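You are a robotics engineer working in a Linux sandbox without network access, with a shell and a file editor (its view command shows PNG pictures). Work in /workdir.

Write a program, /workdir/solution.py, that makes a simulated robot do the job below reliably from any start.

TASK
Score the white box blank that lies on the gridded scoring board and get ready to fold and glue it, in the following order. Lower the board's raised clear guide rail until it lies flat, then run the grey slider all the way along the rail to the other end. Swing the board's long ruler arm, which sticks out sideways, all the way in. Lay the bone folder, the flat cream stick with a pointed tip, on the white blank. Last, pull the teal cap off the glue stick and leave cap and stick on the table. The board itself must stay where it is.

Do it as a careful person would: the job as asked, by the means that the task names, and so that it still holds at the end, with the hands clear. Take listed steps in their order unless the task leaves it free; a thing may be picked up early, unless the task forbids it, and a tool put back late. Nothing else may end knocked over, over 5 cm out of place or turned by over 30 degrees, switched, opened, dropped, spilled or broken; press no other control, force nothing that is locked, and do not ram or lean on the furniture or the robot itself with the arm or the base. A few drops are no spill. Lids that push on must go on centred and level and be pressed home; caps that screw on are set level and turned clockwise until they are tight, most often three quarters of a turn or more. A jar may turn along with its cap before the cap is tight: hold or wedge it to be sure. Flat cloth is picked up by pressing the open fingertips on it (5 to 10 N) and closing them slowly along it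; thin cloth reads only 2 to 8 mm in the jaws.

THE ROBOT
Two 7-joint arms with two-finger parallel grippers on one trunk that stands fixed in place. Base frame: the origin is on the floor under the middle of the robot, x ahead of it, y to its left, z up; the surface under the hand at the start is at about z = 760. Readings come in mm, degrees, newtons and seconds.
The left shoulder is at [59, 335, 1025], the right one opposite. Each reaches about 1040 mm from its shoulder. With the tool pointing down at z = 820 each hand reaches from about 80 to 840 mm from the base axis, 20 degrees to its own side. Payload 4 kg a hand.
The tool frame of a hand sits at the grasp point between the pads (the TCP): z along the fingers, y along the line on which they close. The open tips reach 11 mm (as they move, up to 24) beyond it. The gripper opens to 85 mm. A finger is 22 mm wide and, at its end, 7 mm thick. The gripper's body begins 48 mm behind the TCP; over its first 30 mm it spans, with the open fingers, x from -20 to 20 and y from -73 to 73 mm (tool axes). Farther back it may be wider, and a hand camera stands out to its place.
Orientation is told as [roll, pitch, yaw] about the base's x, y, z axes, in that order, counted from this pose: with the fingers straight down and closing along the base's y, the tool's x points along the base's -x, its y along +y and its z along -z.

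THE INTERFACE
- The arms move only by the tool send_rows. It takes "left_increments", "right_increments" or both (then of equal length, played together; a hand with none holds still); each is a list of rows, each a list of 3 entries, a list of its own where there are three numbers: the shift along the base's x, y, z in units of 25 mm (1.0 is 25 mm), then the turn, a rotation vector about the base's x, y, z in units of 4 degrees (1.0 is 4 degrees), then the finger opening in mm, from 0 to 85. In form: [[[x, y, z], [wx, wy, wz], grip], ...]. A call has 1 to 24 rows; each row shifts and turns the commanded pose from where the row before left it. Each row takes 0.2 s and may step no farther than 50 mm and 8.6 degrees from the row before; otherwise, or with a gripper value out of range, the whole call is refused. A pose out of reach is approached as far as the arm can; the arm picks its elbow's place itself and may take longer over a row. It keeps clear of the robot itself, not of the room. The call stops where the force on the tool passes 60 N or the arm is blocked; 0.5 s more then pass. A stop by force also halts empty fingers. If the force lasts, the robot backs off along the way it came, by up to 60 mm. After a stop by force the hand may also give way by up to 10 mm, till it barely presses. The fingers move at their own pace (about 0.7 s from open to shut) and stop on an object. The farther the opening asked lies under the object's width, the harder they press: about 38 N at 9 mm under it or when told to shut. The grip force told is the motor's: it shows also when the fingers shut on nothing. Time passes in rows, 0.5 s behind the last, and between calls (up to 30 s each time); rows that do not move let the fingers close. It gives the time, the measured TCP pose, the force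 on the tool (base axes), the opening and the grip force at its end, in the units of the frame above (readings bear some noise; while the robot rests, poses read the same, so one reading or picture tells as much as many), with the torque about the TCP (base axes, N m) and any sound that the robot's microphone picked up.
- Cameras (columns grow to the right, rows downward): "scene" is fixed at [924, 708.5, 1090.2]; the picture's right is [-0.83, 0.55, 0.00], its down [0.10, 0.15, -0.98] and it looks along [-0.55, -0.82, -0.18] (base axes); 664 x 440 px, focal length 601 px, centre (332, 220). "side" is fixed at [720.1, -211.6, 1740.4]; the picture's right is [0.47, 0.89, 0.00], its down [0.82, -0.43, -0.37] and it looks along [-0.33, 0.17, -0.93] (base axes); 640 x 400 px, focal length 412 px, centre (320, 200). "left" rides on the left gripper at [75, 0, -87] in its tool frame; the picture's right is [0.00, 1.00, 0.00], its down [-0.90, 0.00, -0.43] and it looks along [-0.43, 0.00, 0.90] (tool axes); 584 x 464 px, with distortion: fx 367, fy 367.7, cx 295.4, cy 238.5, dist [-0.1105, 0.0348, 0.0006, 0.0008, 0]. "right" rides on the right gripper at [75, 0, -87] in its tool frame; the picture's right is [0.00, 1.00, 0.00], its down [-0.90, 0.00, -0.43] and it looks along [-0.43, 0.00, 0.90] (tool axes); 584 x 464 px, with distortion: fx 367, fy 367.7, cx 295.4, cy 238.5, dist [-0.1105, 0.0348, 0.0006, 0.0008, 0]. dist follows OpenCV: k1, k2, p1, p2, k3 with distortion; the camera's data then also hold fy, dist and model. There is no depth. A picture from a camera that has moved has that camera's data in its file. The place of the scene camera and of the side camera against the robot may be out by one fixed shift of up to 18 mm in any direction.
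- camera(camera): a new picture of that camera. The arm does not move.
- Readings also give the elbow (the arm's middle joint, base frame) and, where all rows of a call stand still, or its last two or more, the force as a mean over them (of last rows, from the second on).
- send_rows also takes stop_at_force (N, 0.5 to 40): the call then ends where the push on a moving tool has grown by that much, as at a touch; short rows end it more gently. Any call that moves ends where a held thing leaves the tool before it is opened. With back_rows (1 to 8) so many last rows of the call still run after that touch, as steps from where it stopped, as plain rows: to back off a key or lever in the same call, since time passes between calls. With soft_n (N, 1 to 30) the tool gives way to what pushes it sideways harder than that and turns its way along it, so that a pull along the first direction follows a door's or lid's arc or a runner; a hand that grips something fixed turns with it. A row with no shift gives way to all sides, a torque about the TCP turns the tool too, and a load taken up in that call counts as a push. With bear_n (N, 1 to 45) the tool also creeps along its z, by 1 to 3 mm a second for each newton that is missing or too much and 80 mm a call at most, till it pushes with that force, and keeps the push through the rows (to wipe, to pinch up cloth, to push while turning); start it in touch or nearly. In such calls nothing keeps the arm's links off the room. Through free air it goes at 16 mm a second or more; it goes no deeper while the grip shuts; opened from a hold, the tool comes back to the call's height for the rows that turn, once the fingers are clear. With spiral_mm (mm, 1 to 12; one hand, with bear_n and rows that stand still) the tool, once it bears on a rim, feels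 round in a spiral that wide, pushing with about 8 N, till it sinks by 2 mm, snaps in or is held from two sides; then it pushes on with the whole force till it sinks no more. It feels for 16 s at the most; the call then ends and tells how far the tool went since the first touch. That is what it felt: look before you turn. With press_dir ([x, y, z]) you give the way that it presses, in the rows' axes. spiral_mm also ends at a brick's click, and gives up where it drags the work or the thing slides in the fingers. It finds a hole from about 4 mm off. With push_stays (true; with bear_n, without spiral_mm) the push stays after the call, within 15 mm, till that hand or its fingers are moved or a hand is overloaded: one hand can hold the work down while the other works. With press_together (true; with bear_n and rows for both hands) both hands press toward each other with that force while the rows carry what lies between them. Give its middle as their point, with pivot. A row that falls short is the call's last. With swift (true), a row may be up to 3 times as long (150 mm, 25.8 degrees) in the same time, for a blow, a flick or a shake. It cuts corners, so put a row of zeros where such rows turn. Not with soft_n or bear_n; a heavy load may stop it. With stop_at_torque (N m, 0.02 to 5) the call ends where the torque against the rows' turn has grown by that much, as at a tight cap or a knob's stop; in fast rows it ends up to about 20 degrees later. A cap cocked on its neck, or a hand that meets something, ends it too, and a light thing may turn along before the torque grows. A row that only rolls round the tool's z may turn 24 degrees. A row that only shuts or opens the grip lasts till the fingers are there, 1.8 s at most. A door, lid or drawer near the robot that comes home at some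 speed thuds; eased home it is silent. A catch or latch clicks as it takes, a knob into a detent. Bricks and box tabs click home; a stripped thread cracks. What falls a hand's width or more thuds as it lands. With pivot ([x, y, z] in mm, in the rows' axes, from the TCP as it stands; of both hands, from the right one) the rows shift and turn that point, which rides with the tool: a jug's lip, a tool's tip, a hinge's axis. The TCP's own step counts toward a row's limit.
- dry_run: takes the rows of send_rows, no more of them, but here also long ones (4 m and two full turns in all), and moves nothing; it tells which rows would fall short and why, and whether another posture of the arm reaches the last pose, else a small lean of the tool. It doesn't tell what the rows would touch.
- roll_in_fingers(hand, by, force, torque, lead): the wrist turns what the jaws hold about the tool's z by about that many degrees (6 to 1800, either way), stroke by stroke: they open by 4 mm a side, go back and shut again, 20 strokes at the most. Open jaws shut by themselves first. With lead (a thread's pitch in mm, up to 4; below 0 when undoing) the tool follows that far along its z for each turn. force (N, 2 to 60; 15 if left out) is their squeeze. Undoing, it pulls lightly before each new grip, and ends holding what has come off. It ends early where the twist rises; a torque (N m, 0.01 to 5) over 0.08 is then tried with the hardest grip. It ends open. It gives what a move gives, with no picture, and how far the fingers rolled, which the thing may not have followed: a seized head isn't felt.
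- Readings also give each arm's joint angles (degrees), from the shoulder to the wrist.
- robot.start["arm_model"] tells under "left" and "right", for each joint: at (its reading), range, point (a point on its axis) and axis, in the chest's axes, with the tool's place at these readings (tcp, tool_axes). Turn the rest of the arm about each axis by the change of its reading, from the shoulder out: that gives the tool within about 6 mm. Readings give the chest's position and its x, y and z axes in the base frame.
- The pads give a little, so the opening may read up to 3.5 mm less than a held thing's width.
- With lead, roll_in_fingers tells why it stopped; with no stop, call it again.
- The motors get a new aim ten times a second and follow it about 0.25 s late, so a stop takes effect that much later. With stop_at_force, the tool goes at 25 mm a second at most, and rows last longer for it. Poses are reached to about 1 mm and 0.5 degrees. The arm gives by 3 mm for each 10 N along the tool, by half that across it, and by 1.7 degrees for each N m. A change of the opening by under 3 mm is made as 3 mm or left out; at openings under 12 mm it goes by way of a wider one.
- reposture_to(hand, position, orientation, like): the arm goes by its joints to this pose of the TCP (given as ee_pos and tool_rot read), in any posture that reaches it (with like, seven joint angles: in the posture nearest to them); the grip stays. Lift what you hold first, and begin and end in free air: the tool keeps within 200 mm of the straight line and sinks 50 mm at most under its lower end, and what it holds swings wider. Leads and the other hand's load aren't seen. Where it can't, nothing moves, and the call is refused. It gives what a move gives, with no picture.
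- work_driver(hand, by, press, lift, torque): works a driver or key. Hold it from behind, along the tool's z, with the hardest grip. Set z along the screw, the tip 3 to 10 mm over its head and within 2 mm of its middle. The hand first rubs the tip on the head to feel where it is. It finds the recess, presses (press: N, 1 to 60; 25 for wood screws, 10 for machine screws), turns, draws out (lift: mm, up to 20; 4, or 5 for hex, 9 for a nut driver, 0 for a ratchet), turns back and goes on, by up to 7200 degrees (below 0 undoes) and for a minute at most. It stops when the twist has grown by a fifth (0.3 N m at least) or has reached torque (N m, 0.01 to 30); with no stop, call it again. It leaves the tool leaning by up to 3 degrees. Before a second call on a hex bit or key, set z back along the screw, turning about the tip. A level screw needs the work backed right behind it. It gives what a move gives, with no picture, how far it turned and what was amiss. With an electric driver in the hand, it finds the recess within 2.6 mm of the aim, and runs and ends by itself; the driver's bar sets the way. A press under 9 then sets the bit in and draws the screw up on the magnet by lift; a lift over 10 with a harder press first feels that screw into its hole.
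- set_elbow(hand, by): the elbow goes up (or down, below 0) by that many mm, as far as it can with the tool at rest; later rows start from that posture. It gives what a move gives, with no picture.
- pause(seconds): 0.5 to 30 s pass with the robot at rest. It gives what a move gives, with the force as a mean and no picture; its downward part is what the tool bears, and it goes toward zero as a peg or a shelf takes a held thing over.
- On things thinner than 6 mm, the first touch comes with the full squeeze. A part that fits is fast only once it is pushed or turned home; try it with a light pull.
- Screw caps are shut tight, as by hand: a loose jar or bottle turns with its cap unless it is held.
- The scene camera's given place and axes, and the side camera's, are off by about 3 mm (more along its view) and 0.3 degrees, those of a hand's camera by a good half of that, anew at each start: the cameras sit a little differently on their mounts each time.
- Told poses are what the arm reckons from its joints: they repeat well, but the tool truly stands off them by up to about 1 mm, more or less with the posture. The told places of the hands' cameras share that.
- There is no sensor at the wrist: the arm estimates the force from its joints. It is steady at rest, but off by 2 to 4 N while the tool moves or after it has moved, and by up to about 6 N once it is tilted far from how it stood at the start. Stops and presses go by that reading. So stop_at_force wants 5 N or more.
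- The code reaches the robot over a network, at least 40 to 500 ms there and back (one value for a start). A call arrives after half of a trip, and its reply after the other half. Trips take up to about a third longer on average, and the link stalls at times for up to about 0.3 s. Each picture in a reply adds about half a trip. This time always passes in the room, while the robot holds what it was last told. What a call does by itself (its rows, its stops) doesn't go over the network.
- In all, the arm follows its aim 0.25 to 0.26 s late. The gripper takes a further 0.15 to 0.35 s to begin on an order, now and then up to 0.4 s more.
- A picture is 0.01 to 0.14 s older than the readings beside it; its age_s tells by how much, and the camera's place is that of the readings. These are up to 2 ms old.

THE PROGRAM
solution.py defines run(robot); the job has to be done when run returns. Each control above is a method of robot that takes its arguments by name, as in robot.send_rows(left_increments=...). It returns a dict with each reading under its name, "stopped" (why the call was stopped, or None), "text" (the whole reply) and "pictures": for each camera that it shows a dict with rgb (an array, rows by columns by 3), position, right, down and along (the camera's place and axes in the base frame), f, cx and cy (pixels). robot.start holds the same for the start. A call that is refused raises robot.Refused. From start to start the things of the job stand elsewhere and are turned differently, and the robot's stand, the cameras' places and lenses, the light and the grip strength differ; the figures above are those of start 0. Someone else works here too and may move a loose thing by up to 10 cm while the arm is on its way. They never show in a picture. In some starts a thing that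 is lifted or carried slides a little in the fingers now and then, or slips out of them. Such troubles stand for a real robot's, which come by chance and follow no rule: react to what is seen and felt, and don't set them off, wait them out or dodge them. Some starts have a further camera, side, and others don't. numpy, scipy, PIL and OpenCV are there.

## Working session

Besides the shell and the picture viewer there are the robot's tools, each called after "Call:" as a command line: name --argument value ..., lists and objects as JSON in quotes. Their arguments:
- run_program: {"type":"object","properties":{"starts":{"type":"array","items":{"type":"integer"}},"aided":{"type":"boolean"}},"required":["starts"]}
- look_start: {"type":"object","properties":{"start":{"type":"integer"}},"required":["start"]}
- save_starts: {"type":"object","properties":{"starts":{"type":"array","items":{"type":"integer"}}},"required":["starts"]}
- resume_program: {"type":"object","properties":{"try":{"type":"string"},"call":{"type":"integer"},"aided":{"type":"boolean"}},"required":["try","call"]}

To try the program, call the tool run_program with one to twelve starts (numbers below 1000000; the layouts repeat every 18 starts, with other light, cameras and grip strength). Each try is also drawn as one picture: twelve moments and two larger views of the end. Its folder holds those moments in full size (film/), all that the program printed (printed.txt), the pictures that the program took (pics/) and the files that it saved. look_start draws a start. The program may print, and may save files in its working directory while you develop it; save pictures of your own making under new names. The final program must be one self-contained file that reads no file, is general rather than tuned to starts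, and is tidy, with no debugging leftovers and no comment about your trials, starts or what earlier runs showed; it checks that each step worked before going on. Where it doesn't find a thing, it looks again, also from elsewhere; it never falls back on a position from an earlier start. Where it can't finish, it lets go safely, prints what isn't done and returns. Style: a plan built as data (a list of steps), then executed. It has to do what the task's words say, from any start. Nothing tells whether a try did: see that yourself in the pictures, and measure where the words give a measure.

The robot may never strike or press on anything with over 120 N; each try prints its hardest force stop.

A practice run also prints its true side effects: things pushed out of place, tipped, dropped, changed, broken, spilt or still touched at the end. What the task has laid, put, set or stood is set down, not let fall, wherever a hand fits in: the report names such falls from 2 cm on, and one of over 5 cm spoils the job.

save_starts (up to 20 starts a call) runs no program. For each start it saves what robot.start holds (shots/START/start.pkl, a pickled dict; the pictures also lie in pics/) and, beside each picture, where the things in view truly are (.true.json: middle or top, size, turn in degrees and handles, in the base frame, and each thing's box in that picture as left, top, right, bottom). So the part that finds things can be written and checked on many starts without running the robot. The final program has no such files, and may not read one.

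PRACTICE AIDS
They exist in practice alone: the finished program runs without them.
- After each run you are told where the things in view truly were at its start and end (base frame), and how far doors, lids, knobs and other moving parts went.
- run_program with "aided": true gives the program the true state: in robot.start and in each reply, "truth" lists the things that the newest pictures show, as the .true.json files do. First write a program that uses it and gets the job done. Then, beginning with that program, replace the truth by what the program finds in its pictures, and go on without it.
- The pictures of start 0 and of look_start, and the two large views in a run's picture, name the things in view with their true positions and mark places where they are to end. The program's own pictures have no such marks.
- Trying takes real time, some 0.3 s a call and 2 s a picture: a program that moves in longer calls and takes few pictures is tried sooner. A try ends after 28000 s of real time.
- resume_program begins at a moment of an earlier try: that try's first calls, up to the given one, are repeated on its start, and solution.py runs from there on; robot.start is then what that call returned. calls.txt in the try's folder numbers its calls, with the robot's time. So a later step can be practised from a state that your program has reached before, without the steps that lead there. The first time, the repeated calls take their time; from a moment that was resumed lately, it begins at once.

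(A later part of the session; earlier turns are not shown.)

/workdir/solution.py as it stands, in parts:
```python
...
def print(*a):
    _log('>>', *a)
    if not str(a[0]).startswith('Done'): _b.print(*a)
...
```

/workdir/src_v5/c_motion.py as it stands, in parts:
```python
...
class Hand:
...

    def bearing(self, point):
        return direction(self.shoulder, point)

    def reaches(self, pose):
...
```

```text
truly, at the end (base frame, mm): clear guide rail middle [552.0, 87.0, 783.0], turned to -0.0 degrees (shut 0.0, open 92.0); scoring slider middle [403.0, 78.0, 787.0], slid to 305.0 (shut 0.0, open 305.0); swing-out ruler middle [492.0, -113.0, 773.0], turned to 88.0 degrees (shut 88.0, open 0.0); bone folder middle [560.0, 12.0, 782.0], turned -179.0 degrees; white box blank middle [560.0, 20.0, 779.0], its own corners [[451.0, 78.0, 779.0], [454.0, -42.0, 779.0], [670.0, -38.0, 779.0], [667.0, 83.0, 779.0]], 100% lying open; glue stick middle [484.0, 281.0, 801.0], turned -90.0 degrees; glue stick cap middle [542.0, 321.0, 773.0], turned -90.0 degrees; pulpboard coaster middle [635.0, -490.0, 761.0], turned -88.0 degrees; note card middle [632.0, -635.0, 760.0], its own corners [[597.0, -570.0, 760.0], [590.0, -697.0, 760.0], [667.0, -701.0, 760.0], [673.0, -574.0, 760.0]], 100% lying open; scored card base middle [710.0, 495.0, 760.0], its own corners [[600.0, 561.0, 761.0], [605.0, 421.0, 761.0], [820.0, 429.0, 761.0], [816.0, 568.0, 761.0]], 100% lying open; rubber stamp middle [722.0, -505.0, 773.0], turned -81.0 degrees; orange box blank middle [715.0, 335.0, 760.0], its own corners [[610.0, 401.0, 761.0], [604.0, 280.0, 761.0], [820.0, 269.0, 761.0], [826.0, 389.0, 761.0]], 100% lying open; rubber stamp middle [707.0, -588.0, 773.0], turned -111.0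 degrees; scoring button middle [403.0, 78.0, 795.0], slid to -0.0 (shut 0.0, open 2.0); paper offcut middle [755.0, -371.0, 760.0], its own corners [[691.0, -366.0, 760.0], [729.0, -430.0, 760.0], [819.0, -376.0, 760.0], [781.0, -312.0, 760.0]], 100% lying open; folded scrap paper middle [763.0, -362.0, 763.0], its own corners [[704.0, -339.0, 760.0], [756.0, -425.0, 760.0], [756.0, -424.0, 761.0], [705.0, -339.0, 761.0]], 51% lying open
truly, parts that move: clear guide rail turns from 0 (shut) to 92 (open) degrees: 91 at the start, -0 to 91 on the way, -0 at the end; scoring slider slides from 0 (shut) to 305 (open) mm: 0 at the start, 0 to 305 on the way, 305 at the end; swing-out ruler turns from 88 (shut) to 0 (open) degrees: 0 at the start, 0 to 88 on the way, 88 at the end; scoring button slides from 0 (shut) to 2 (open) mm: -0 at the start, -0 to -0 on the way, -0 at the end; punch ram slides from 0 (shut) to 11 (open) mm: -0 at the start, -0 to -0 on the way, -0 at the end; orange ink pad lid turns from 0 (shut) to 150 (open) degrees: -0 at the start, -0 to -0 on the way, -0 at the end; punch lever turns from 0 (shut) to 8 (open) degrees: -0 at the start, -0 to -0 on the way, -0 at the end
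lay the bone folder on the blank: the right hand did not get there: stopped in row 19 (right hand): the held thing left the tool; the commanded pose is now the measured one

start 413: the program ran to its end; ended at 279 s after 143 calls; force stops 0; side effects: none; picture: runs/043_start413/film.png
truly, at the start (base frame, mm): clear guide rail middle [552.0, 115.0, 813.0], turned to 91.0 degrees (shut 0.0, open 92.0); scoring slider middle [708.0, 120.0, 823.0], slid to 0.0 (shut 0.0, open 305.0); swing-out ruler middle [404.0, -195.0, 773.0], turned to 0.0 degrees (shut 88.0, open 0.0); bone folder middle [561.0, -277.0, 763.0], turned 112.0 degrees; white box blank middle [560.0, 20.0, 779.0], its own corners [[451.0, 78.0, 779.0], [453.0, -43.0, 779.0], [669.0, -38.0, 779.0], [667.0, 82.0, 779.0]], 100% lying open; glue stick middle [485.0, 280.0, 801.0], turned -90.0 degrees; glue stick cap middle [485.0, 280.0, 839.0], turned -90.0 degrees; scoring board middle [550.0, 0.0, 774.0], turned -90.0 degrees; scoring button middle [708.0, 127.0, 822.0], slid to -0.0 (shut 0.0, open 2.0)
truly, at the end (base frame, mm): clear guide rail middle [552.0, 87.0, 783.0], turned to -0.0 degrees (shut 0.0, open 92.0); scoring slider middle [403.0, 78.0, 787.0], slid to 305.0 (shut 0.0, open 305.0); swing-out ruler middle [492.0, -113.0, 773.0], turned to 88.0 degrees (shut 88.0, open 0.0); bone folder middle [560.0, 10.0, 782.0], turned -179.0 degrees; white box blank middle [560.0, 20.0, 779.0], its own corners [[451.0, 78.0, 779.0], [454.0, -43.0, 779.0], [670.0, -38.0, 779.0], [667.0, 83.0, 779.0]], 100% lying open; glue stick middle [486.0, 279.0, 801.0], turned -90.0 degrees; glue stick cap middle [542.0, 321.0, 773.0], turned -91.0 degrees; pulpboard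 coaster middle [635.0, -490.0, 761.0], turned -88.0 degrees; note card middle [632.0, -635.0, 760.0], its own corners [[597.0, -570.0, 760.0], [590.0, -697.0, 760.0], [667.0, -701.0, 760.0], [673.0, -574.0, 760.0]], 100% lying open; rubber stamp middle [722.0, -505.0, 773.0], turned -81.0 degrees; scored card base middle [710.0, 495.0, 760.0], its own corners [[600.0, 561.0, 761.0], [605.0, 421.0, 761.0], [820.0, 429.0, 761.0], [816.0, 568.0, 761.0]], 100% lying open; orange box blank middle [715.0, 335.0, 760.0], its own corners [[610.0, 401.0, 761.0], [604.0, 280.0, 761.0], [820.0, 269.0, 761.0], [826.0, 389.0, 761.0]], 100% lying open; rubber stamp middle [707.0, -588.0, 773.0], turned -111.0 degrees; scoring button middle [403.0, 78.0, 795.0], slid to -0.0 (shut 0.0, open 2.0); paper offcut middle [755.0, -371.0, 760.0], its own corners [[691.0, -366.0, 760.0], [729.0, -430.0, 760.0], [819.0, -376.0, 760.0], [781.0, -312.0, 760.0]], 100% lying open; folded scrap paper middle [763.0, -362.0, 763.0], its own corners [[704.0, -339.0, 760.0], [756.0, -425.0, 760.0], [756.0, -424.0, 761.0], [705.0, -339.0, 761.0]], 51% lying open
truly, parts that move: clear guide rail turns from 0 (shut) to 92 (open) degrees: 91 at the start, -0 to 91 on the way, -0 at the end; scoring slider slides from 0 (shut) to 305 (open) mm: 0 at the start, 0 to 305 on the way, 305 at the end; swing-out ruler turns from 88 (shut) to 0 (open) degrees: 0 at the start, 0 to 88 on the way, 88 at the end; scoring button slides from 0 (shut) to 2 (open) mm: -0 at the start, -0 to -0 on the way, -0 at the end; punch ram slides from 0 (shut) to 11 (open) mm: -0 at the start, -0 to -0 on the way, -0 at the end; punch lever turns from 0 (shut) to 8 (open) degrees: -0 at the start, -0 to -0 on the way, -0 at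 the end; orange ink pad lid turns from 0 (shut) to 150 (open) degrees: -0 at the start, -0 to -0 on the way, -0 at the end

start 414: the program ran to its end; ended at 308 s after 144 calls; force stops 0; side effects: none; picture: runs/043_start414/film.png
truly, at the start (base frame, mm): clear guide rail middle [552.0, 115.0, 813.0], turned to 91.0 degrees (shut 0.0, open 92.0); scoring slider middle [708.0, 120.0, 823.0], slid to 0.0 (shut 0.0, open 305.0); swing-out ruler middle [404.0, -195.0, 773.0], turned to 0.0 degrees (shut 88.0, open 0.0); bone folder middle [494.0, -271.0, 763.0], turned -17.0 degrees; white box blank middle [560.0, 20.0, 779.0], its own corners [[451.0, 78.0, 779.0], [453.0, -43.0, 779.0], [669.0, -38.0, 779.0], [667.0, 82.0, 779.0]], 100% lying open; glue stick middle [485.0, 280.0, 801.0], turned -90.0 degrees; glue stick cap middle [485.0, 280.0, 839.0], turned -90.0 degrees; scoring button middle [708.0, 127.0, 822.0], slid to -0.0 (shut 0.0, open 2.0); scoring board middle [550.0, 0.0, 774.0], turned -90.0 degrees; pulpboard coaster middle [635.0, -490.0, 761.0], turned -88.0 degrees; orange box blank middle [715.0, 335.0, 760.0], its own corners [[610.0, 401.0, 761.0], [604.0, 280.0, 761.0], [820.0, 269.0, 761.0], [826.0, 389.0, 761.0]], 100% lying open; folded paper slip middle [767.0, -351.0, 769.0], its own corners [[724.0, -332.0, 762.0], [759.0, -398.0, 762.0], [761.0, -397.0, 763.0], [726.0, -331.0, 763.0]], 52% lying open; paper offcut middle [755.0, -371.0, 760.0], its own corners [[691.0, -366.0, 760.0], [729.0, -430.0, 760.0], [819.0, -376.0, 760.0], [781.0, -312.0, 760.0]], 100% lying open; folded scrap paper middle [763.0, -362.0, 763.0], its own corners [[704.0, -339.0, 760.0], [756.0, -425.0, 760.0], [756.0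, -424.0, 761.0], [705.0, -339.0, 761.0]], 51% lying open; grid sheet middle [748.0, -49.0, 760.0], its own corners [[608.0, 167.0, 760.0], [608.0, -265.0, 760.0], [888.0, -265.0, 760.0], [888.0, 167.0, 760.0]], 100% lying open; rubber stamp middle [722.0, -505.0, 773.0], turned -81.0 degrees
truly, at the end (base frame, mm): clear guide rail middle [552.0, 87.0, 783.0], turned to -0.0 degrees (shut 0.0, open 92.0); scoring slider middle [404.0, 78.0, 787.0], slid to 304.6 (shut 0.0, open 305.0); swing-out ruler middle [492.0, -113.0, 773.0], turned to 88.0 degrees (shut 88.0, open 0.0); bone folder middle [561.0, 13.0, 782.0], turned 1.0 degrees; white box blank middle [560.0, 20.0, 779.0], its own corners [[451.0, 78.0, 779.0], [454.0, -42.0, 779.0], [670.0, -38.0, 779.0], [667.0, 83.0, 779.0]], 100% lying open; glue stick middle [486.0, 279.0, 801.0], turned -90.0 degrees; glue stick cap middle [543.0, 320.0, 773.0], turned -90.0 degrees; pulpboard coaster middle [635.0, -490.0, 761.0], turned -88.0 degrees; note card middle [632.0, -635.0, 760.0], its own corners [[597.0, -570.0, 760.0], [590.0, -697.0, 760.0], [667.0, -701.0, 760.0], [673.0, -574.0, 760.0]], 100% lying open; scored card base middle [710.0, 495.0, 760.0], its own corners [[600.0, 561.0, 761.0], [605.0, 421.0, 761.0], [820.0, 429.0, 761.0], [816.0, 568.0, 761.0]], 100% lying open; rubber stamp middle [722.0, -505.0, 773.0], turned -81.0 degrees; orange box blank middle [715.0, 335.0, 760.0], its own corners [[610.0, 401.0, 761.0], [604.0, 280.0, 761.0], [820.0, 269.0, 761.0], [826.0, 389.0, 761.0]], 100% lying open; rubber stamp middle [707.0, -588.0, 773.0], turned -111.0 degrees; scoring button middle [404.0, 78.0, 795.0], slid to -0.0 (shut 0.0, open 2.0); paper offcut middle [755.0, -371.0, 760.0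], its own corners [[691.0, -366.0, 760.0], [729.0, -430.0, 760.0], [819.0, -376.0, 760.0], [781.0, -312.0, 760.0]], 100% lying open; folded scrap paper middle [763.0, -362.0, 763.0], its own corners [[704.0, -339.0, 760.0], [756.0, -425.0, 760.0], [756.0, -424.0, 761.0], [705.0, -339.0, 761.0]], 51% lying open
truly, parts that move: clear guide rail turns from 0 (shut) to 92 (open) degrees: 91 at the start, -0 to 91 on the way, -0 at the end; scoring slider slides from 0 (shut) to 305 (open) mm: 0 at the start, 0 to 304.6 on the way, 304.6 at the end; swing-out ruler turns from 88 (shut) to 0 (open) degrees: 0 at the start, 0 to 88 on the way, 88 at the end; scoring button slides from 0 (shut) to 2 (open) mm: -0 at the start, -0 to -0 on the way, -0 at the end; punch ram slides from 0 (shut) to 11 (open) mm: -0 at the start, -0 to -0 on the way, -0 at the end; punch lever turns from 0 (shut) to 8 (open) degrees: -0 at the start, -0 to -0 on the way, -0 at the end; orange ink pad lid turns from 0 (shut) to 150 (open) degrees: -0 at the start, -0 to -0 on the way, -0 at the end

start 415: the program ran to its end; ended at 269 s after 113 calls; force stops 0; side effects: none; picture: runs/043_start415/film.png
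truly, at the start (base frame, mm): clear guide rail middle [552.0, 115.0, 813.0], turned to 91.0 degrees (shut 0.0, open 92.0); scoring slider middle [708.0, 120.0, 823.0], slid to 0.0 (shut 0.0, open 305.0); swing-out ruler middle [404.0, -195.0, 773.0], turned to 0.0 degrees (shut 88.0, open 0.0); bone folder middle [570.0, -363.0, 763.0], turned 63.0 degrees; white box blank middle [560.0, 20.0, 779.0], its own corners [[451.0, 78.0, 779.0], [453.0, -43.0, 779.0], [669.0, -38.0, 779.0], [667.0, 82.0, 779.0]], 100% lying open; glue stick middle [485.0, 280.0, 801.0], turned -90.0 degrees; glue stick cap middle [485.0, 280.0, 839.0], turned -90.0 degrees; scoring board middle [550.0, 0.0, 774.0], turned -90.0 degrees; scoring button middle [708.0, 127.0, 822.0], slid to -0.0 (shut 0.0, open 2.0); orange box blank middle [715.0, 335.0, 760.0], its own corners [[610.0, 401.0, 761.0], [604.0, 280.0, 761.0], [820.0, 269.0, 761.0], [826.0, 389.0, 761.0]], 100% lying open
truly, at the end (base frame, mm): clear guide rail middle [552.0, 87.0, 783.0], turned to -0.0 degrees (shut 0.0, open 92.0); scoring slider middle [403.0, 78.0, 787.0], slid to 305.0 (shut 0.0, open 305.0); swing-out ruler middle [492.0, -113.0, 773.0], turned to 88.0 degrees (shut 88.0, open 0.0); bone folder middle [560.0, 12.0, 782.0], turned 1.0 degrees; white box blank middle [560.0, 20.0, 779.0], its own corners [[451.0, 78.0, 779.0], [453.0, -43.0, 779.0], [669.0, -38.0, 779.0], [667.0, 83.0, 779.0]], 100% lying open; glue stick middle [485.0, 280.0, 801.0], turned -90.0 degrees; glue stick cap middle [541.0, 321.0, 773.0], turned -90.0 degrees; pulpboard coaster middle [635.0, -490.0, 761.0], turned -88.0 degrees; note card middle [632.0, -635.0, 760.0], its own corners [[597.0, -570.0, 760.0],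 [590.0, -697.0, 760.0], [667.0, -701.0, 760.0], [673.0, -574.0, 760.0]], 100% lying open; scored card base middle [710.0, 495.0, 760.0], its own corners [[600.0, 561.0, 761.0], [605.0, 421.0, 761.0], [820.0, 429.0, 761.0], [816.0, 568.0, 761.0]], 100% lying open; rubber stamp middle [722.0, -505.0, 773.0], turned -81.0 degrees; orange box blank middle [715.0, 335.0, 760.0], its own corners [[610.0, 401.0, 761.0], [604.0, 280.0, 761.0], [820.0, 269.0, 761.0], [826.0, 389.0, 761.0]], 100% lying open; rubber stamp middle [707.0, -588.0, 773.0], turned -111.0 degrees; scoring button middle [403.0, 78.0, 795.0], slid to -0.0 (shut 0.0, open 2.0); paper offcut middle [755.0, -371.0, 760.0], its own corners [[691.0, -366.0, 760.0], [729.0, -430.0, 760.0], [819.0, -376.0, 760.0], [781.0, -312.0, 760.0]], 100% lying open; folded scrap paper middle [763.0, -362.0, 763.0], its own corners [[704.0, -339.0, 760.0], [756.0, -425.0, 760.0], [756.0, -424.0, 761.0], [705.0, -339.0, 761.0]], 51% lying open
truly, parts that move: clear guide rail turns from 0 (shut) to 92 (open) degrees: 91 at the start, -0 to 91 on the way, -0 at the end; scoring slider slides from 0 (shut) to 305 (open) mm: 0 at the start, 0 to 305 on the way, 305 at the end; swing-out ruler turns from 88 (shut) to 0 (open) degrees: 0 at the start, 0 to 88 on the way, 88 at the end; scoring button slides from 0 (shut) to 2 (open) mm: -0 at the start, -0 to -0 on the way, -0 at the end; punch lever turns from 0 (shut) to 8 (open) degrees: -0 at the start, -0 to -0 on the way, -0 at the end; orange ink pad lid turns from 0 (shut) to 150 (open) degrees: -0 at the start, -0 to -0 on the way, -0 at the end; punch ram slides from 0 (shut) to 11 (open) mm: -0 at the start, -0 to -0 on the way, -0 at the end

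start 416: the program ran to its end; ended at 277 s after 121 calls; force stops 0; side effects: none; picture: runs/043_start416/film.png
truly, at the start (base frame, mm): clear guide rail middle [502.0, 115.0, 813.0], turned to 91.0 degrees (shut 0.0, open 92.0); scoring slider middle [658.0, 120.0, 823.0], slid to 0.0 (shut 0.0, open 305.0); swing-out ruler middle [354.0, -195.0, 773.0], turned to 0.0 degrees (shut 88.0, open 0.0); bone folder middle [419.0, -457.0, 763.0], turned -41.0 degrees; white box blank middle [510.0, 20.0, 779.0], its own corners [[401.0, 78.0, 779.0], [403.0, -43.0, 779.0], [619.0, -38.0, 779.0], [617.0, 82.0, 779.0]], 100% lying open; glue stick middle [435.0, 280.0, 801.0], turned -90.0 degrees; glue stick cap middle [435.0, 280.0, 839.0], turned -90.0 degrees; scoring board middle [500.0, 0.0, 774.0], turned -90.0 degrees; grid sheet middle [698.0, -49.0, 760.0], its own corners [[558.0, 167.0, 760.0], [558.0, -265.0, 760.0], [838.0, -265.0, 760.0], [838.0, 167.0, 760.0]], 100% lying open; scoring button middle [658.0, 127.0, 822.0], slid to -0.0 (shut 0.0, open 2.0); folded paper slip middle [717.0, -351.0, 769.0], its own corners [[674.0, -332.0, 762.0], [709.0, -398.0, 762.0], [711.0, -397.0, 763.0], [676.0, -331.0, 763.0]], 52% lying open; folded scrap paper middle [713.0, -362.0, 763.0], its own corners [[654.0, -339.0, 760.0], [706.0, -425.0, 760.0], [706.0, -424.0, 761.0], [655.0, -339.0, 761.0]], 51% lying open; paper offcut middle [705.0, -371.0, 760.0], its own corners [[641.0, -366.0, 760.0], [679.0, -430.0, 760.0], [769.0, -376.0, 760.0], [731.0, -312.0, 760.0]], 100% lying open; pulpboard coaster middle [585.0, -490.0, 761.0], turned -88.0 degrees; rubber stamp middle [672.0, -505.0, 773.0], turned -81.0 degrees
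truly, at the end (base frame, mm): clear guide rail middle [502.0, 87.0, 783.0], turned to -0.0 degrees (shut 0.0, open 92.0); scoring slider middle [353.0, 78.0, 787.0], slid to 305.0 (shut 0.0, open 305.0); swing-out ruler middle [442.0, -113.0, 773.0], turned to 88.0 degrees (shut 88.0, open 0.0); bone folder middle [510.0, 12.0, 782.0], turned 1.0 degrees; white box blank middle [510.0, 20.0, 779.0], its own corners [[401.0, 78.0, 779.0], [404.0, -43.0, 779.0], [619.0, -38.0, 779.0], [616.0, 83.0, 779.0]], 100% lying open; glue stick middle [435.0, 279.0, 801.0], turned -90.0 degrees; glue stick cap middle [491.0, 324.0, 773.0], turned -90.0 degrees; pulpboard coaster middle [585.0, -490.0, 761.0], turned -88.0 degrees; scored card base middle [660.0, 495.0, 760.0], its own corners [[550.0, 561.0, 761.0], [555.0, 421.0, 761.0], [770.0, 429.0, 761.0], [766.0, 568.0, 761.0]], 100% lying open; rubber stamp middle [672.0, -505.0, 773.0], turned -81.0 degrees; note card middle [582.0, -635.0, 760.0], its own corners [[547.0, -570.0, 760.0], [540.0, -697.0, 760.0], [617.0, -701.0, 760.0], [623.0, -574.0, 760.0]], 100% lying open; orange box blank middle [665.0, 335.0, 760.0], its own corners [[560.0, 401.0, 761.0], [554.0, 280.0, 761.0], [770.0, 269.0, 761.0], [776.0, 389.0, 761.0]], 100% lying open; rubber stamp middle [657.0, -588.0, 773.0], turned -111.0 degrees; paper offcut middle [705.0, -371.0, 760.0], its own corners [[641.0, -366.0, 760.0], [679.0, -430.0, 760.0], [769.0, -376.0, 760.0], [731.0, -312.0, 760.0]], 100% lying open; folded scrap paper middle [713.0, -362.0, 763.0], its own corners [[654.0, -339.0, 760.0], [706.0, -425.0, 760.0], [706.0, -424.0, 761.0], [655.0, -339.0, 761.0]], 51% lying open; folded paper slip middle [717.0, -351.0, 769.0], its own corners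 [[674.0, -332.0, 762.0], [709.0, -398.0, 762.0], [711.0, -397.0, 763.0], [676.0, -331.0, 763.0]], 52% lying open
truly, parts that move: clear guide rail turns from 0 (shut) to 92 (open) degrees: 91 at the start, -0 to 91 on the way, -0 at the end; scoring slider slides from 0 (shut) to 305 (open) mm: 0 at the start, 0 to 305 on the way, 305 at the end; swing-out ruler turns from 88 (shut) to 0 (open) degrees: 0 at the start, 0 to 88 on the way, 88 at the end; scoring button slides from 0 (shut) to 2 (open) mm: -0 at the start, -0 to -0 on the way, -0 at the end; orange ink pad lid turns from 0 (shut) to 150 (open) degrees: -0 at the start, -0 to -0 on the way, -0 at the end; black ink pad lid turns from 0 (shut) to 150 (open) degrees: -0 at the start, -0 to -0 on the way, -0 at the end; punch ram slides from 0 (shut) to 11 (open) mm: -0 at the start, -0 to -0 on the way, -0 at the end; punch lever turns from 0 (shut) to 8 (open) degrees: -0 at the start, -0 to -0 on the way, -0 at the end

start 417: the program ran to its end; ended at 241 s after 113 calls; force stops 0; side effects: none; picture: runs/043_start417/film.png
truly, at the start (base frame, mm): clear guide rail middle [502.0, 115.0, 813.0], turned to 91.0 degrees (shut 0.0, open 92.0); scoring slider middle [658.0, 120.0, 823.0], slid to 0.0 (shut 0.0, open 305.0); swing-out ruler middle [354.0, -195.0, 773.0], turned to 0.0 degrees (shut 88.0, open 0.0); bone folder middle [342.0, -400.0, 763.0], turned -169.0 degrees; white box blank middle [510.0, 20.0, 779.0], its own corners [[401.0, 78.0, 779.0], [403.0, -42.0, 779.0], [619.0, -38.0, 779.0], [617.0, 83.0, 779.0]], 100% lying open; glue stick middle [435.0, 280.0, 801.0], turned -90.0 degrees; glue stick cap middle [435.0, 280.0, 839.0], turned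 -90.0 degrees; scoring board middle [500.0, 0.0, 774.0], turned -90.0 degrees; scoring button middle [658.0, 128.0, 822.0], slid to -0.0 (shut 0.0, open 2.0); grid sheet middle [698.0, -49.0, 760.0], its own corners [[558.0, 167.0, 760.0], [558.0, -265.0, 760.0], [838.0, -265.0, 760.0], [838.0, 167.0, 760.0]], 100% lying open
truly, at the end (base frame, mm): clear guide rail middle [502.0, 88.0, 783.0], turned to -0.0 degrees (shut 0.0, open 92.0); scoring slider middle [353.0, 78.0, 787.0], slid to 305.0 (shut 0.0, open 305.0); swing-out ruler middle [442.0, -112.0, 773.0], turned to 88.0 degrees (shut 88.0, open 0.0); bone folder middle [509.0, 16.0, 782.0], turned -175.0 degrees; white box blank middle [510.0, 20.0, 779.0], its own corners [[401.0, 78.0, 779.0], [403.0, -42.0, 779.0], [619.0, -38.0, 779.0], [617.0, 83.0, 779.0]], 100% lying open; glue stick middle [434.0, 281.0, 801.0], turned -90.0 degrees; glue stick cap middle [489.0, 328.0, 773.0], turned -90.0 degrees; pulpboard coaster middle [585.0, -490.0, 761.0], turned -88.0 degrees; rubber stamp middle [672.0, -505.0, 773.0], turned -81.0 degrees; scored card base middle [660.0, 495.0, 760.0], its own corners [[550.0, 561.0, 761.0], [555.0, 421.0, 761.0], [770.0, 429.0, 761.0], [765.0, 569.0, 761.0]], 100% lying open; note card middle [582.0, -635.0, 760.0], its own corners [[547.0, -570.0, 760.0], [541.0, -696.0, 760.0], [617.0, -700.0, 760.0], [623.0, -574.0, 760.0]], 100% lying open; orange box blank middle [665.0, 335.0, 760.0], its own corners [[560.0, 401.0, 761.0], [554.0, 280.0, 761.0], [770.0, 269.0, 761.0], [776.0, 390.0, 761.0]], 100% lying open; rubber stamp middle [657.0, -588.0, 773.0], turned -111.0 degrees; paper offcut middle [705.0, -371.0, 760.0], its own corners [[641.0, -366.0, 760.0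], [679.0, -430.0, 760.0], [769.0, -376.0, 760.0], [731.0, -312.0, 760.0]], 100% lying open; folded scrap paper middle [714.0, -362.0, 763.0], its own corners [[654.0, -339.0, 760.0], [706.0, -425.0, 760.0], [706.0, -424.0, 761.0], [655.0, -339.0, 761.0]], 51% lying open; folded paper slip middle [717.0, -351.0, 769.0], its own corners [[674.0, -331.0, 762.0], [709.0, -398.0, 762.0], [711.0, -397.0, 763.0], [676.0, -331.0, 763.0]], 52% lying open
truly, parts that move: clear guide rail turns from 0 (shut) to 92 (open) degrees: 91 at the start, -0 to 91 on the way, -0 at the end; scoring slider slides from 0 (shut) to 305 (open) mm: 0 at the start, 0 to 305 on the way, 305 at the end; swing-out ruler turns from 88 (shut) to 0 (open) degrees: 0 at the start, 0 to 88 on the way, 88 at the end; scoring button slides from 0 (shut) to 2 (open) mm: -0 at the start, -0 to -0 on the way, -0 at the end; punch lever turns from 0 (shut) to 8 (open) degrees: -0 at the start, -0 to -0 on the way, -0 at the end; punch ram slides from 0 (shut) to 11 (open) mm: -0 at the start, -0 to -0 on the way, -0 at the end
lay the bone folder on the blank: the right hand did not get there: stopped in row 9 (right hand): the held thing left the tool; the commanded pose is now the measured one

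start 418: the program ran to its end; ended at 306 s after 135 calls; force stops 0; side effects: none; picture: runs/043_start418/film.png
truly, at the start (base frame, mm): clear guide rail middle [602.0, 115.0, 813.0], turned to 91.0 degrees (shut 0.0, open 92.0); scoring slider middle [758.0, 120.0, 823.0], slid to 0.0 (shut 0.0, open 305.0); swing-out ruler middle [454.0, -195.0, 773.0], turned to 0.0 degrees (shut 88.0, open 0.0); bone folder middle [569.0, -247.0, 763.0], turned -47.0 degrees; white box blank middle [610.0, 20.0, 779.0], its own corners [[501.0, 78.0, 779.0], [503.0, -42.0, 779.0], [719.0, -38.0, 779.0], [717.0, 83.0, 779.0]], 100% lying open; glue stick middle [535.0, 280.0, 801.0], turned -90.0 degrees; glue stick cap middle [535.0, 280.0, 839.0], turned -90.0 degrees; scoring board middle [600.0, 0.0, 774.0], turned -90.0 degrees; scoring button middle [758.0, 128.0, 822.0], slid to -0.0 (shut 0.0, open 2.0); orange box blank middle [765.0, 335.0, 760.0], its own corners [[660.0, 401.0, 761.0], [654.0, 280.0, 761.0], [870.0, 269.0, 761.0], [876.0, 390.0, 761.0]], 100% lying open
truly, at the end (base frame, mm): clear guide rail middle [602.0, 88.0, 783.0], turned to -0.0 degrees (shut 0.0, open 92.0); scoring slider middle [453.0, 78.0, 787.0], slid to 304.9 (shut 0.0, open 305.0); swing-out ruler middle [542.0, -112.0, 773.0], turned to 88.0 degrees (shut 88.0, open 0.0); bone folder middle [612.0, 13.0, 782.0], turned 2.0 degrees; white box blank middle [610.0, 20.0, 779.0], its own corners [[501.0, 78.0, 779.0], [503.0, -42.0, 779.0], [719.0, -38.0, 779.0], [717.0, 83.0, 779.0]], 100% lying open; glue stick middle [536.0, 279.0, 801.0], turned -90.0 degrees; glue stick cap middle [594.0, 320.0, 773.0], turned -90.0 degrees; pulpboard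 coaster middle [685.0, -490.0, 761.0], turned -88.0 degrees; scoring button middle [453.0, 78.0, 795.0], slid to -0.0 (shut 0.0, open 2.0); note card middle [682.0, -635.0, 760.0], its own corners [[647.0, -570.0, 760.0], [641.0, -696.0, 760.0], [717.0, -700.0, 760.0], [723.0, -574.0, 760.0]], 100% lying open; scored card base middle [760.0, 495.0, 760.0], its own corners [[650.0, 561.0, 761.0], [655.0, 421.0, 761.0], [870.0, 429.0, 761.0], [865.0, 569.0, 761.0]], 100% lying open; rubber stamp middle [772.0, -505.0, 773.0], turned -81.0 degrees; orange box blank middle [765.0, 335.0, 760.0], its own corners [[660.0, 401.0, 761.0], [654.0, 280.0, 761.0], [870.0, 269.0, 761.0], [876.0, 390.0, 761.0]], 100% lying open; rubber stamp middle [757.0, -588.0, 773.0], turned -111.0 degrees
truly, parts that move: clear guide rail turns from 0 (shut) to 92 (open) degrees: 91 at the start, -0 to 91 on the way, -0 at the end; scoring slider slides from 0 (shut) to 305 (open) mm: 0 at the start, 0 to 304.9 on the way, 304.9 at the end; swing-out ruler turns from 88 (shut) to 0 (open) degrees: 0 at the start, 0 to 88 on the way, 88 at the end; scoring button slides from 0 (shut) to 2 (open) mm: -0 at the start, -0 to -0 on the way, -0 at the end; punch ram slides from 0 (shut) to 11 (open) mm: -0 at the start, -0 to -0 on the way, -0 at the end; punch lever turns from 0 (shut) to 8 (open) degrees: -0 at the start, -0 to -0 on the way, -0 at the end; orange ink pad lid turns from 0 (shut) to 150 (open) degrees: -0 at the start, -0 to -0 on the way, -0 at the end

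start 419: the program ran to its end; ended at 247 s after 113 calls; force stops 0; side effects: none; picture: runs/043_start419/film.png
truly, at the start (base frame, mm): clear guide rail middle [552.0, 65.0, 813.0], turned to 91.0 degrees (shut 0.0, open 92.0); scoring slider middle [708.0, 70.0, 823.0], slid to 0.0 (shut 0.0, open 305.0); swing-out ruler middle [404.0, -245.0, 773.0], turned to 0.0 degrees (shut 88.0, open 0.0); bone folder middle [544.0, -470.0, 763.0], turned 177.0 degrees; white box blank middle [560.0, -30.0, 779.0], its own corners [[451.0, 28.0, 779.0], [453.0, -93.0, 779.0], [669.0, -88.0, 779.0], [667.0, 32.0, 779.0]], 100% lying open; glue stick middle [485.0, 230.0, 801.0], turned -90.0 degrees; glue stick cap middle [485.0, 230.0, 839.0], turned -90.0 degrees; scoring board middle [550.0, -50.0, 774.0], turned -90.0 degrees; scoring button middle [708.0, 77.0, 822.0], slid to -0.0 (shut 0.0, open 2.0); orange box blank middle [715.0, 285.0, 760.0], its own corners [[610.0, 351.0, 761.0], [604.0, 230.0, 761.0], [820.0, 219.0, 761.0], [826.0, 339.0, 761.0]], 100% lying open
truly, at the end (base frame, mm): clear guide rail middle [552.0, 37.0, 783.0], turned to -0.0 degrees (shut 0.0, open 92.0); scoring slider middle [403.0, 28.0, 787.0], slid to 305.0 (shut 0.0, open 305.0); swing-out ruler middle [492.0, -163.0, 773.0], turned to 88.0 degrees (shut 88.0, open 0.0); bone folder middle [559.0, -37.0, 782.0], turned -179.0 degrees; white box blank middle [560.0, -30.0, 779.0], its own corners [[451.0, 28.0, 779.0], [453.0, -93.0, 779.0], [669.0, -88.0, 779.0], [667.0, 32.0, 779.0]], 100% lying open; glue stick middle [485.0, 231.0, 801.0], turned -90.0 degrees; glue stick cap middle [544.0, 268.0, 773.0], turned -90.0 degrees; pulpboard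 coaster middle [635.0, -540.0, 761.0], turned -88.0 degrees; scored card base middle [710.0, 445.0, 760.0], its own corners [[600.0, 511.0, 761.0], [605.0, 371.0, 761.0], [820.0, 379.0, 761.0], [816.0, 518.0, 761.0]], 100% lying open; rubber stamp middle [722.0, -555.0, 773.0], turned -81.0 degrees; orange box blank middle [715.0, 285.0, 760.0], its own corners [[610.0, 351.0, 761.0], [604.0, 230.0, 761.0], [820.0, 219.0, 761.0], [826.0, 339.0, 761.0]], 100% lying open; note card middle [632.0, -685.0, 760.0], its own corners [[597.0, -620.0, 760.0], [590.0, -747.0, 760.0], [667.0, -751.0, 760.0], [673.0, -624.0, 760.0]], 100% lying open; paper offcut middle [755.0, -421.0, 760.0], its own corners [[691.0, -416.0, 760.0], [729.0, -480.0, 760.0], [819.0, -426.0, 760.0], [781.0, -362.0, 760.0]], 100% lying open; folded paper slip middle [767.0, -401.0, 769.0], its own corners [[724.0, -382.0, 762.0], [759.0, -448.0, 762.0], [761.0, -447.0, 763.0], [726.0, -381.0, 763.0]], 52% lying open; folded scrap paper middle [763.0, -412.0, 763.0], its own corners [[704.0, -389.0, 760.0], [756.0, -475.0, 760.0], [756.0, -474.0, 761.0], [705.0, -389.0, 761.0]], 51% lying open; purple card sheet middle [710.0, 615.0, 760.0], its own corners [[605.0, 688.0, 761.0], [600.0, 549.0, 761.0], [816.0, 541.0, 761.0], [820.0, 681.0, 761.0]], 100% lying open
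truly, parts that move: clear guide rail turns from 0 (shut) to 92 (open) degrees: 91 at the start, -0 to 91 on the way, -0 at the end; scoring slider slides from 0 (shut) to 305 (open) mm: 0 at the start, 0 to 305 on the way, 305 at the end; swing-out ruler turns from 88 (shut) to 0 (open) degrees: 0 at the start, 0 to 88 on the way, 88 at the end; scoring button slides from 0 (shut) to 2 (open) mm: -0 at the start, -0 to -0 on the way, -0 at the end; punch ram slides from 0 (shut) to 11 (open) mm: -0 at the start, -0 to -0 on the way, -0 at the end; punch lever turns from 0 (shut) to 8 (open) degrees: -0 at the start, -0 to -0 on the way, -0 at the end; orange ink pad lid turns from 0 (shut) to 150 (open) degrees: -0 at the start, -0 to -0 on the way, -0 at the end

start 420: the program ran to its end; ended at 240 s after 112 calls; force stops 0; side effects: none; picture: runs/043_start420/film.png
truly, at the start (base frame, mm): clear guide rail middle [502.0, 65.0, 813.0], turned to 91.0 degrees (shut 0.0, open 92.0); scoring slider middle [658.0, 70.0, 823.0], slid to 0.0 (shut 0.0, open 305.0); swing-out ruler middle [354.0, -245.0, 773.0], turned to 0.0 degrees (shut 88.0, open 0.0); bone folder middle [405.0, -411.0, 763.0], turned 17.0 degrees; white box blank middle [510.0, -30.0, 779.0], its own corners [[401.0, 28.0, 779.0], [403.0, -93.0, 779.0], [619.0, -88.0, 779.0], [617.0, 32.0, 779.0]], 100% lying open; glue stick middle [435.0, 230.0, 801.0], turned -90.0 degrees; glue stick cap middle [435.0, 230.0, 839.0], turned -90.0 degrees; scoring board middle [500.0, -50.0, 774.0], turned -90.0 degrees; scoring button middle [658.0, 77.0, 822.0], slid to -0.0 (shut 0.0, open 2.0); orange box blank middle [665.0, 285.0, 760.0], its own corners [[560.0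, 351.0, 761.0], [554.0, 230.0, 761.0], [770.0, 219.0, 761.0], [776.0, 339.0, 761.0]], 100% lying open
truly, at the end (base frame, mm): clear guide rail middle [502.0, 37.0, 782.0], turned to -0.0 degrees (shut 0.0, open 92.0); scoring slider middle [354.0, 28.0, 787.0], slid to 304.2 (shut 0.0, open 305.0); swing-out ruler middle [442.0, -163.0, 773.0], turned to 88.0 degrees (shut 88.0, open 0.0); bone folder middle [511.0, -39.0, 782.0], turned 1.0 degrees; white box blank middle [510.0, -30.0, 779.0], its own corners [[401.0, 28.0, 779.0], [404.0, -93.0, 779.0], [619.0, -88.0, 779.0], [617.0, 33.0, 779.0]], 100% lying open; glue stick middle [435.0, 230.0, 801.0], turned -90.0 degrees; glue stick cap middle [491.0, 271.0, 773.0], turned -90.0 degrees; pulpboard coaster middle [585.0, -540.0, 761.0], turned -88.0 degrees; scored card base middle [660.0, 445.0, 760.0], its own corners [[550.0, 511.0, 761.0], [555.0, 371.0, 761.0], [770.0, 379.0, 761.0], [766.0, 518.0, 761.0]], 100% lying open; rubber stamp middle [672.0, -555.0, 773.0], turned -81.0 degrees; orange box blank middle [665.0, 285.0, 760.0], its own corners [[560.0, 351.0, 761.0], [554.0, 230.0, 761.0], [770.0, 219.0, 761.0], [776.0, 339.0, 761.0]], 100% lying open; paper offcut middle [705.0, -421.0, 760.0], its own corners [[641.0, -416.0, 760.0], [679.0, -480.0, 760.0], [769.0, -426.0, 760.0], [731.0, -362.0, 760.0]], 100% lying open; folded paper slip middle [717.0, -401.0, 769.0], its own corners [[674.0, -382.0, 762.0], [709.0, -448.0, 762.0], [711.0, -447.0, 763.0], [676.0, -381.0, 763.0]], 52% lying open; folded scrap paper middle [713.0, -412.0, 763.0], its own corners [[654.0, -389.0, 760.0], [706.0, -475.0, 760.0], [706.0, -474.0, 761.0], [655.0, -389.0, 761.0]], 51% lying open; note card middle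 [582.0, -685.0, 760.0], its own corners [[547.0, -620.0, 760.0], [540.0, -747.0, 760.0], [617.0, -751.0, 760.0], [623.0, -624.0, 760.0]], 100% lying open; purple card sheet middle [660.0, 615.0, 760.0], its own corners [[555.0, 688.0, 761.0], [550.0, 549.0, 761.0], [766.0, 541.0, 761.0], [770.0, 681.0, 761.0]], 100% lying open
truly, parts that move: clear guide rail turns from 0 (shut) to 92 (open) degrees: 91 at the start, -0 to 91 on the way, -0 at the end; scoring slider slides from 0 (shut) to 305 (open) mm: 0 at the start, 0 to 304.2 on the way, 304.2 at the end; swing-out ruler turns from 88 (shut) to 0 (open) degrees: 0 at the start, 0 to 88 on the way, 88 at the end; scoring button slides from 0 (shut) to 2 (open) mm: -0 at the start, -0 to -0 on the way, -0 at the end; punch lever turns from 0 (shut) to 8 (open) degrees: -0 at the start, -0 to -0 on the way, -0 at the end; punch ram slides from 0 (shut) to 11 (open) mm: -0 at the start, -0 to -0 on the way, -0 at the end
```

```bash
cd /workdir && for s in $(seq 409 420); do echo "$s base: $(grep base_height runs/043_start$s/log.txt | awk '{printf "%s ", $3}') | none: $(grep -- '-> None' runs/043_start$s/log.txt | awk '{printf "%s ", $1}') | slider $(grep find_slider runs/043_start$s/log.txt | awk '{printf "%s ", $3}') | ruler $(grep find_ruler runs/043_start$s/log.txt | awk '{printf "%s ", $3}') | stick $(grep 'find_stick' runs/043_start$s/log.txt | wc -l) | last: $(tail -1 runs/043_start$s/log.txt | cut -c1-40)"; done
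```

```text
409 base: -0.25 -0.50  | none:  | slider 157.60 -143.40 -147.00  | ruler 0.00 43.20 88.00  | stick 5 | last: >> Done: take the hands away
410 base: 1.00 0.75  | none:  | slider 157.40 -144.20 -146.80  | ruler 0.00 43.60 88.10  | stick 5 | last: >> Done: take the hands away
411 base: 2.00 2.00  | none:  | slider 157.60 -144.20 -147.00  | ruler -0.10 42.30 84.60 88.10  | stick 5 | last: >> Done: take the hands away
412 base: -0.25 0.00  | none:  | slider 157.60 -141.80 -147.00  | ruler 0.00 43.70 88.00  | stick 5 | last: >> Done: take the hands away
413 base: 2.75 2.75  | none:  | slider 157.60 -144.20 -147.00  | ruler -0.20 42.80 84.80 88.20  | stick 5 | last: >> Done: take the hands away
414 base: 0.25 0.25  | none: find_folder  | slider 157.60 -144.20 -146.40  | ruler 0.00 43.50 88.00  | stick 5 | last: >> Done: take the hands away
415 base: -0.25 -0.25  | none:  | slider 157.40 -143.60 -147.00  | ruler -0.10 43.40 88.00  | stick 5 | last: >> Done: take the hands away
416 base: 0.50 0.00  | none:  | slider 157.40 -143.20 -147.00  | ruler 0.00 43.40 85.10 88.00  | stick 5 | last: >> Done: take the hands away
417 base: -0.25 -0.25  | none:  | slider 157.40 -141.80 -147.00  | ruler 0.00 44.30 88.00  | stick 5 | last: >> Done: take the hands away
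418 base: 1.50 1.50  | none:  | slider 157.60 -143.00 -146.80  | ruler -0.10 43.90 88.10  | stick 5 | last: >> Done: take the hands away
419 base: 1.00 1.00  | none:  | slider 157.60 -145.00 -147.00  | ruler 0.00 43.00 87.90  | stick 5 | last: >> Done: take the hands away
420 base: 2.50 2.50  | none:  | slider 157.60 -146.20  | ruler -0.10 42.90 85.10 88.00  | stick 5 | last: >> Done: take the hands away
```

View /workdir/runs/043_start409/film.png

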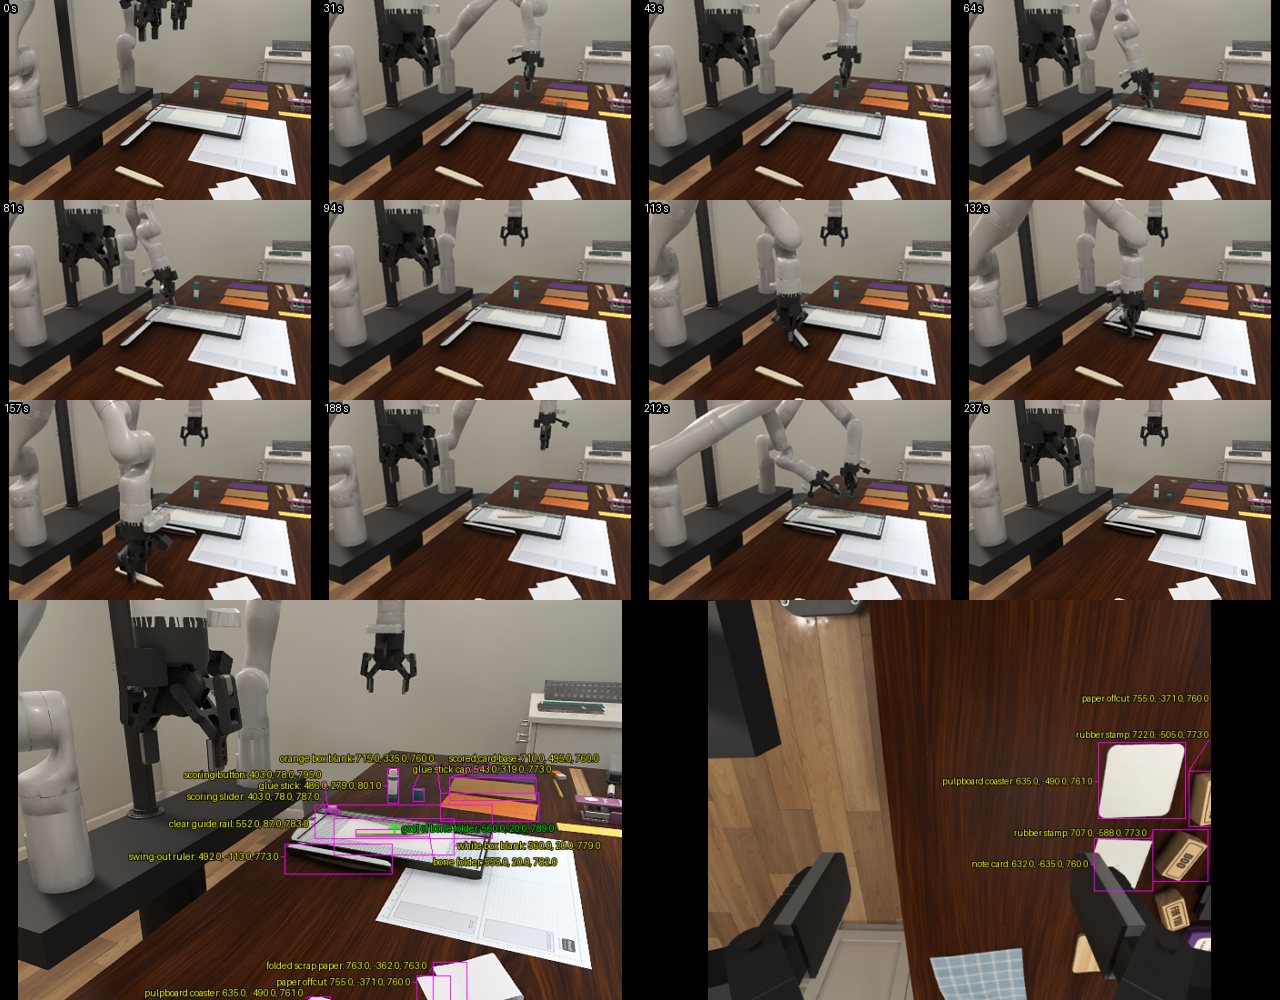

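```bash
cd /workdir && python3 - <<'P'
p='src/c_motion.py'; s=open(p).read()
s=s.replace('''    def bearing(self, point):
        return direction''','''    def bearing(self, point):
        """The heading from the shoulder to a point."""
        return direction''')
open(p,'w').write(s)
P
./build.sh && awk 'length>120' solution.py | wc -l && grep -n "open(\|pickle\|truth\|print(\|import " solution.py; grep -niE "trial|start [0-9]|earlier|run [0-9]|debug|todo" solution.py
python3 - <<'P'
import ast,re
src=open('/workdir/solution.py').read(); t=ast.parse(src)
names=[]
for n in ast.walk(t):
    if isinstance(n,(ast.FunctionDef,ast.ClassDef)): names.append(n.name)
for n in t.body:
    if isinstance(n,ast.Assign):
        for x in ast.walk(n.targets[0]):
            if isinstance(x,ast.Name): names.append(x.id)
print('used once only:',[n for n in names if len(re.findall(r'\b'+n+r'\b',src))<2])
P
sed -n '/^def draw_cap_up/,/^def set_cap_down/p' solution.py; md5sum solution.py
```

```text
1407 solution.py
0
7:from collections import namedtuple
8:from copy import copy
9:from functools import partial
11:import cv2
12:import numpy as np
13:from scipy.ndimage import gaussian_filter1d
14:from scipy.spatial.transform import Rotation
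1386:        print(f"{step.name}: {trouble}")
1405:            print("Not done: " + "; ".join(rest.name for rest in PLAN[index:]))
1407:        print(f"Done: {step.name}")
502:                trials = [(cylinder_match(view, parts, foot + step * move), foot + step * move) for move in moves]
503:                match, foot = max([(match, foot)] + trials, key=lambda trial: trial[0])
used once only: []
def draw_cap_up(job, foot, on_cap):
    """Pull the gripped cap straight up. If the stick slides up with it, bring the stick back down to the table."""
    holder = job.right
    standing = base_height(holder.look(), foot)
    job.left.move(on_cap.raised(12), on_cap.raised(NECK_HEIGHT + 8), step=3)
    rise = base_height(holder.look(), foot) - standing
    if rise > 2.5:
        stopped = holder.follow([holder.pose.raised(-min(rise - 1, 21))], 3.0)
        if stopped or base_height(holder.look(), foot) - standing > 8:
            holder.set_grip(60)
            raise Trouble("the glue stick came up with its cap")


def pull_cap(job):
    """Hold the stick with the right hand, pull the cap straight up with the left and set it down."""
    holder, puller = job.right, job.left
    room = Room(locate_stick(job))
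    if not job.stick.capped:
        return
    yaw, spot = plan_uncapping(job, room)
    hold_stick(job, yaw)
    aside = heading(yaw + 90)
    foot = job.stick.foot + aside * ((holder.pose.position - job.stick.foot) @ aside)
    on_cap = Pose(foot, yaw + 180).raised(CAP_FOOT + 3 + tip_reach(GLUE_WIDTH))
    puller.grip = 50
    puller.move(on_cap.raised(35), step=15)
    puller.creep(on_cap)
    puller.set_grip(GLUE_WIDTH - 9)
    if not puller.holds(GLUE_WIDTH):
        raise Trouble("the fingers missed the cap")
    draw_cap_up(job, foot, on_cap)
    clear = on_cap.raised(NECK_HEIGHT + 23)
    laid = Pose(spot, yaw + 180).at_height(on_cap.position[2] - CAP_FOOT)
    puller.move(clear, clear.shifted(45 * heading(direction(foot, spot))), laid.raised(18), step=20)
    set_cap_down(job, laid)
    job.cap, job.cap_is_upright = Cap(spot + [0, 0, CAP_HEIGHT / 2], True, 90), True
    puller.move(puller.pose.at_height(TABLE + 185), step=20)
    holder.set_grip(60)
    holder.move(holder.pose.withdrawn(70), step=12)


def set_cap_down(job, laid):
49f9dbd83e4175ecf4fe3930f749af01  solution.py
```

```bash
cd /workdir && rm -rf src_v5 && cp -r src src_v5 && cp solution.py final_v5.py.txt
```

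```text
(no output)
```

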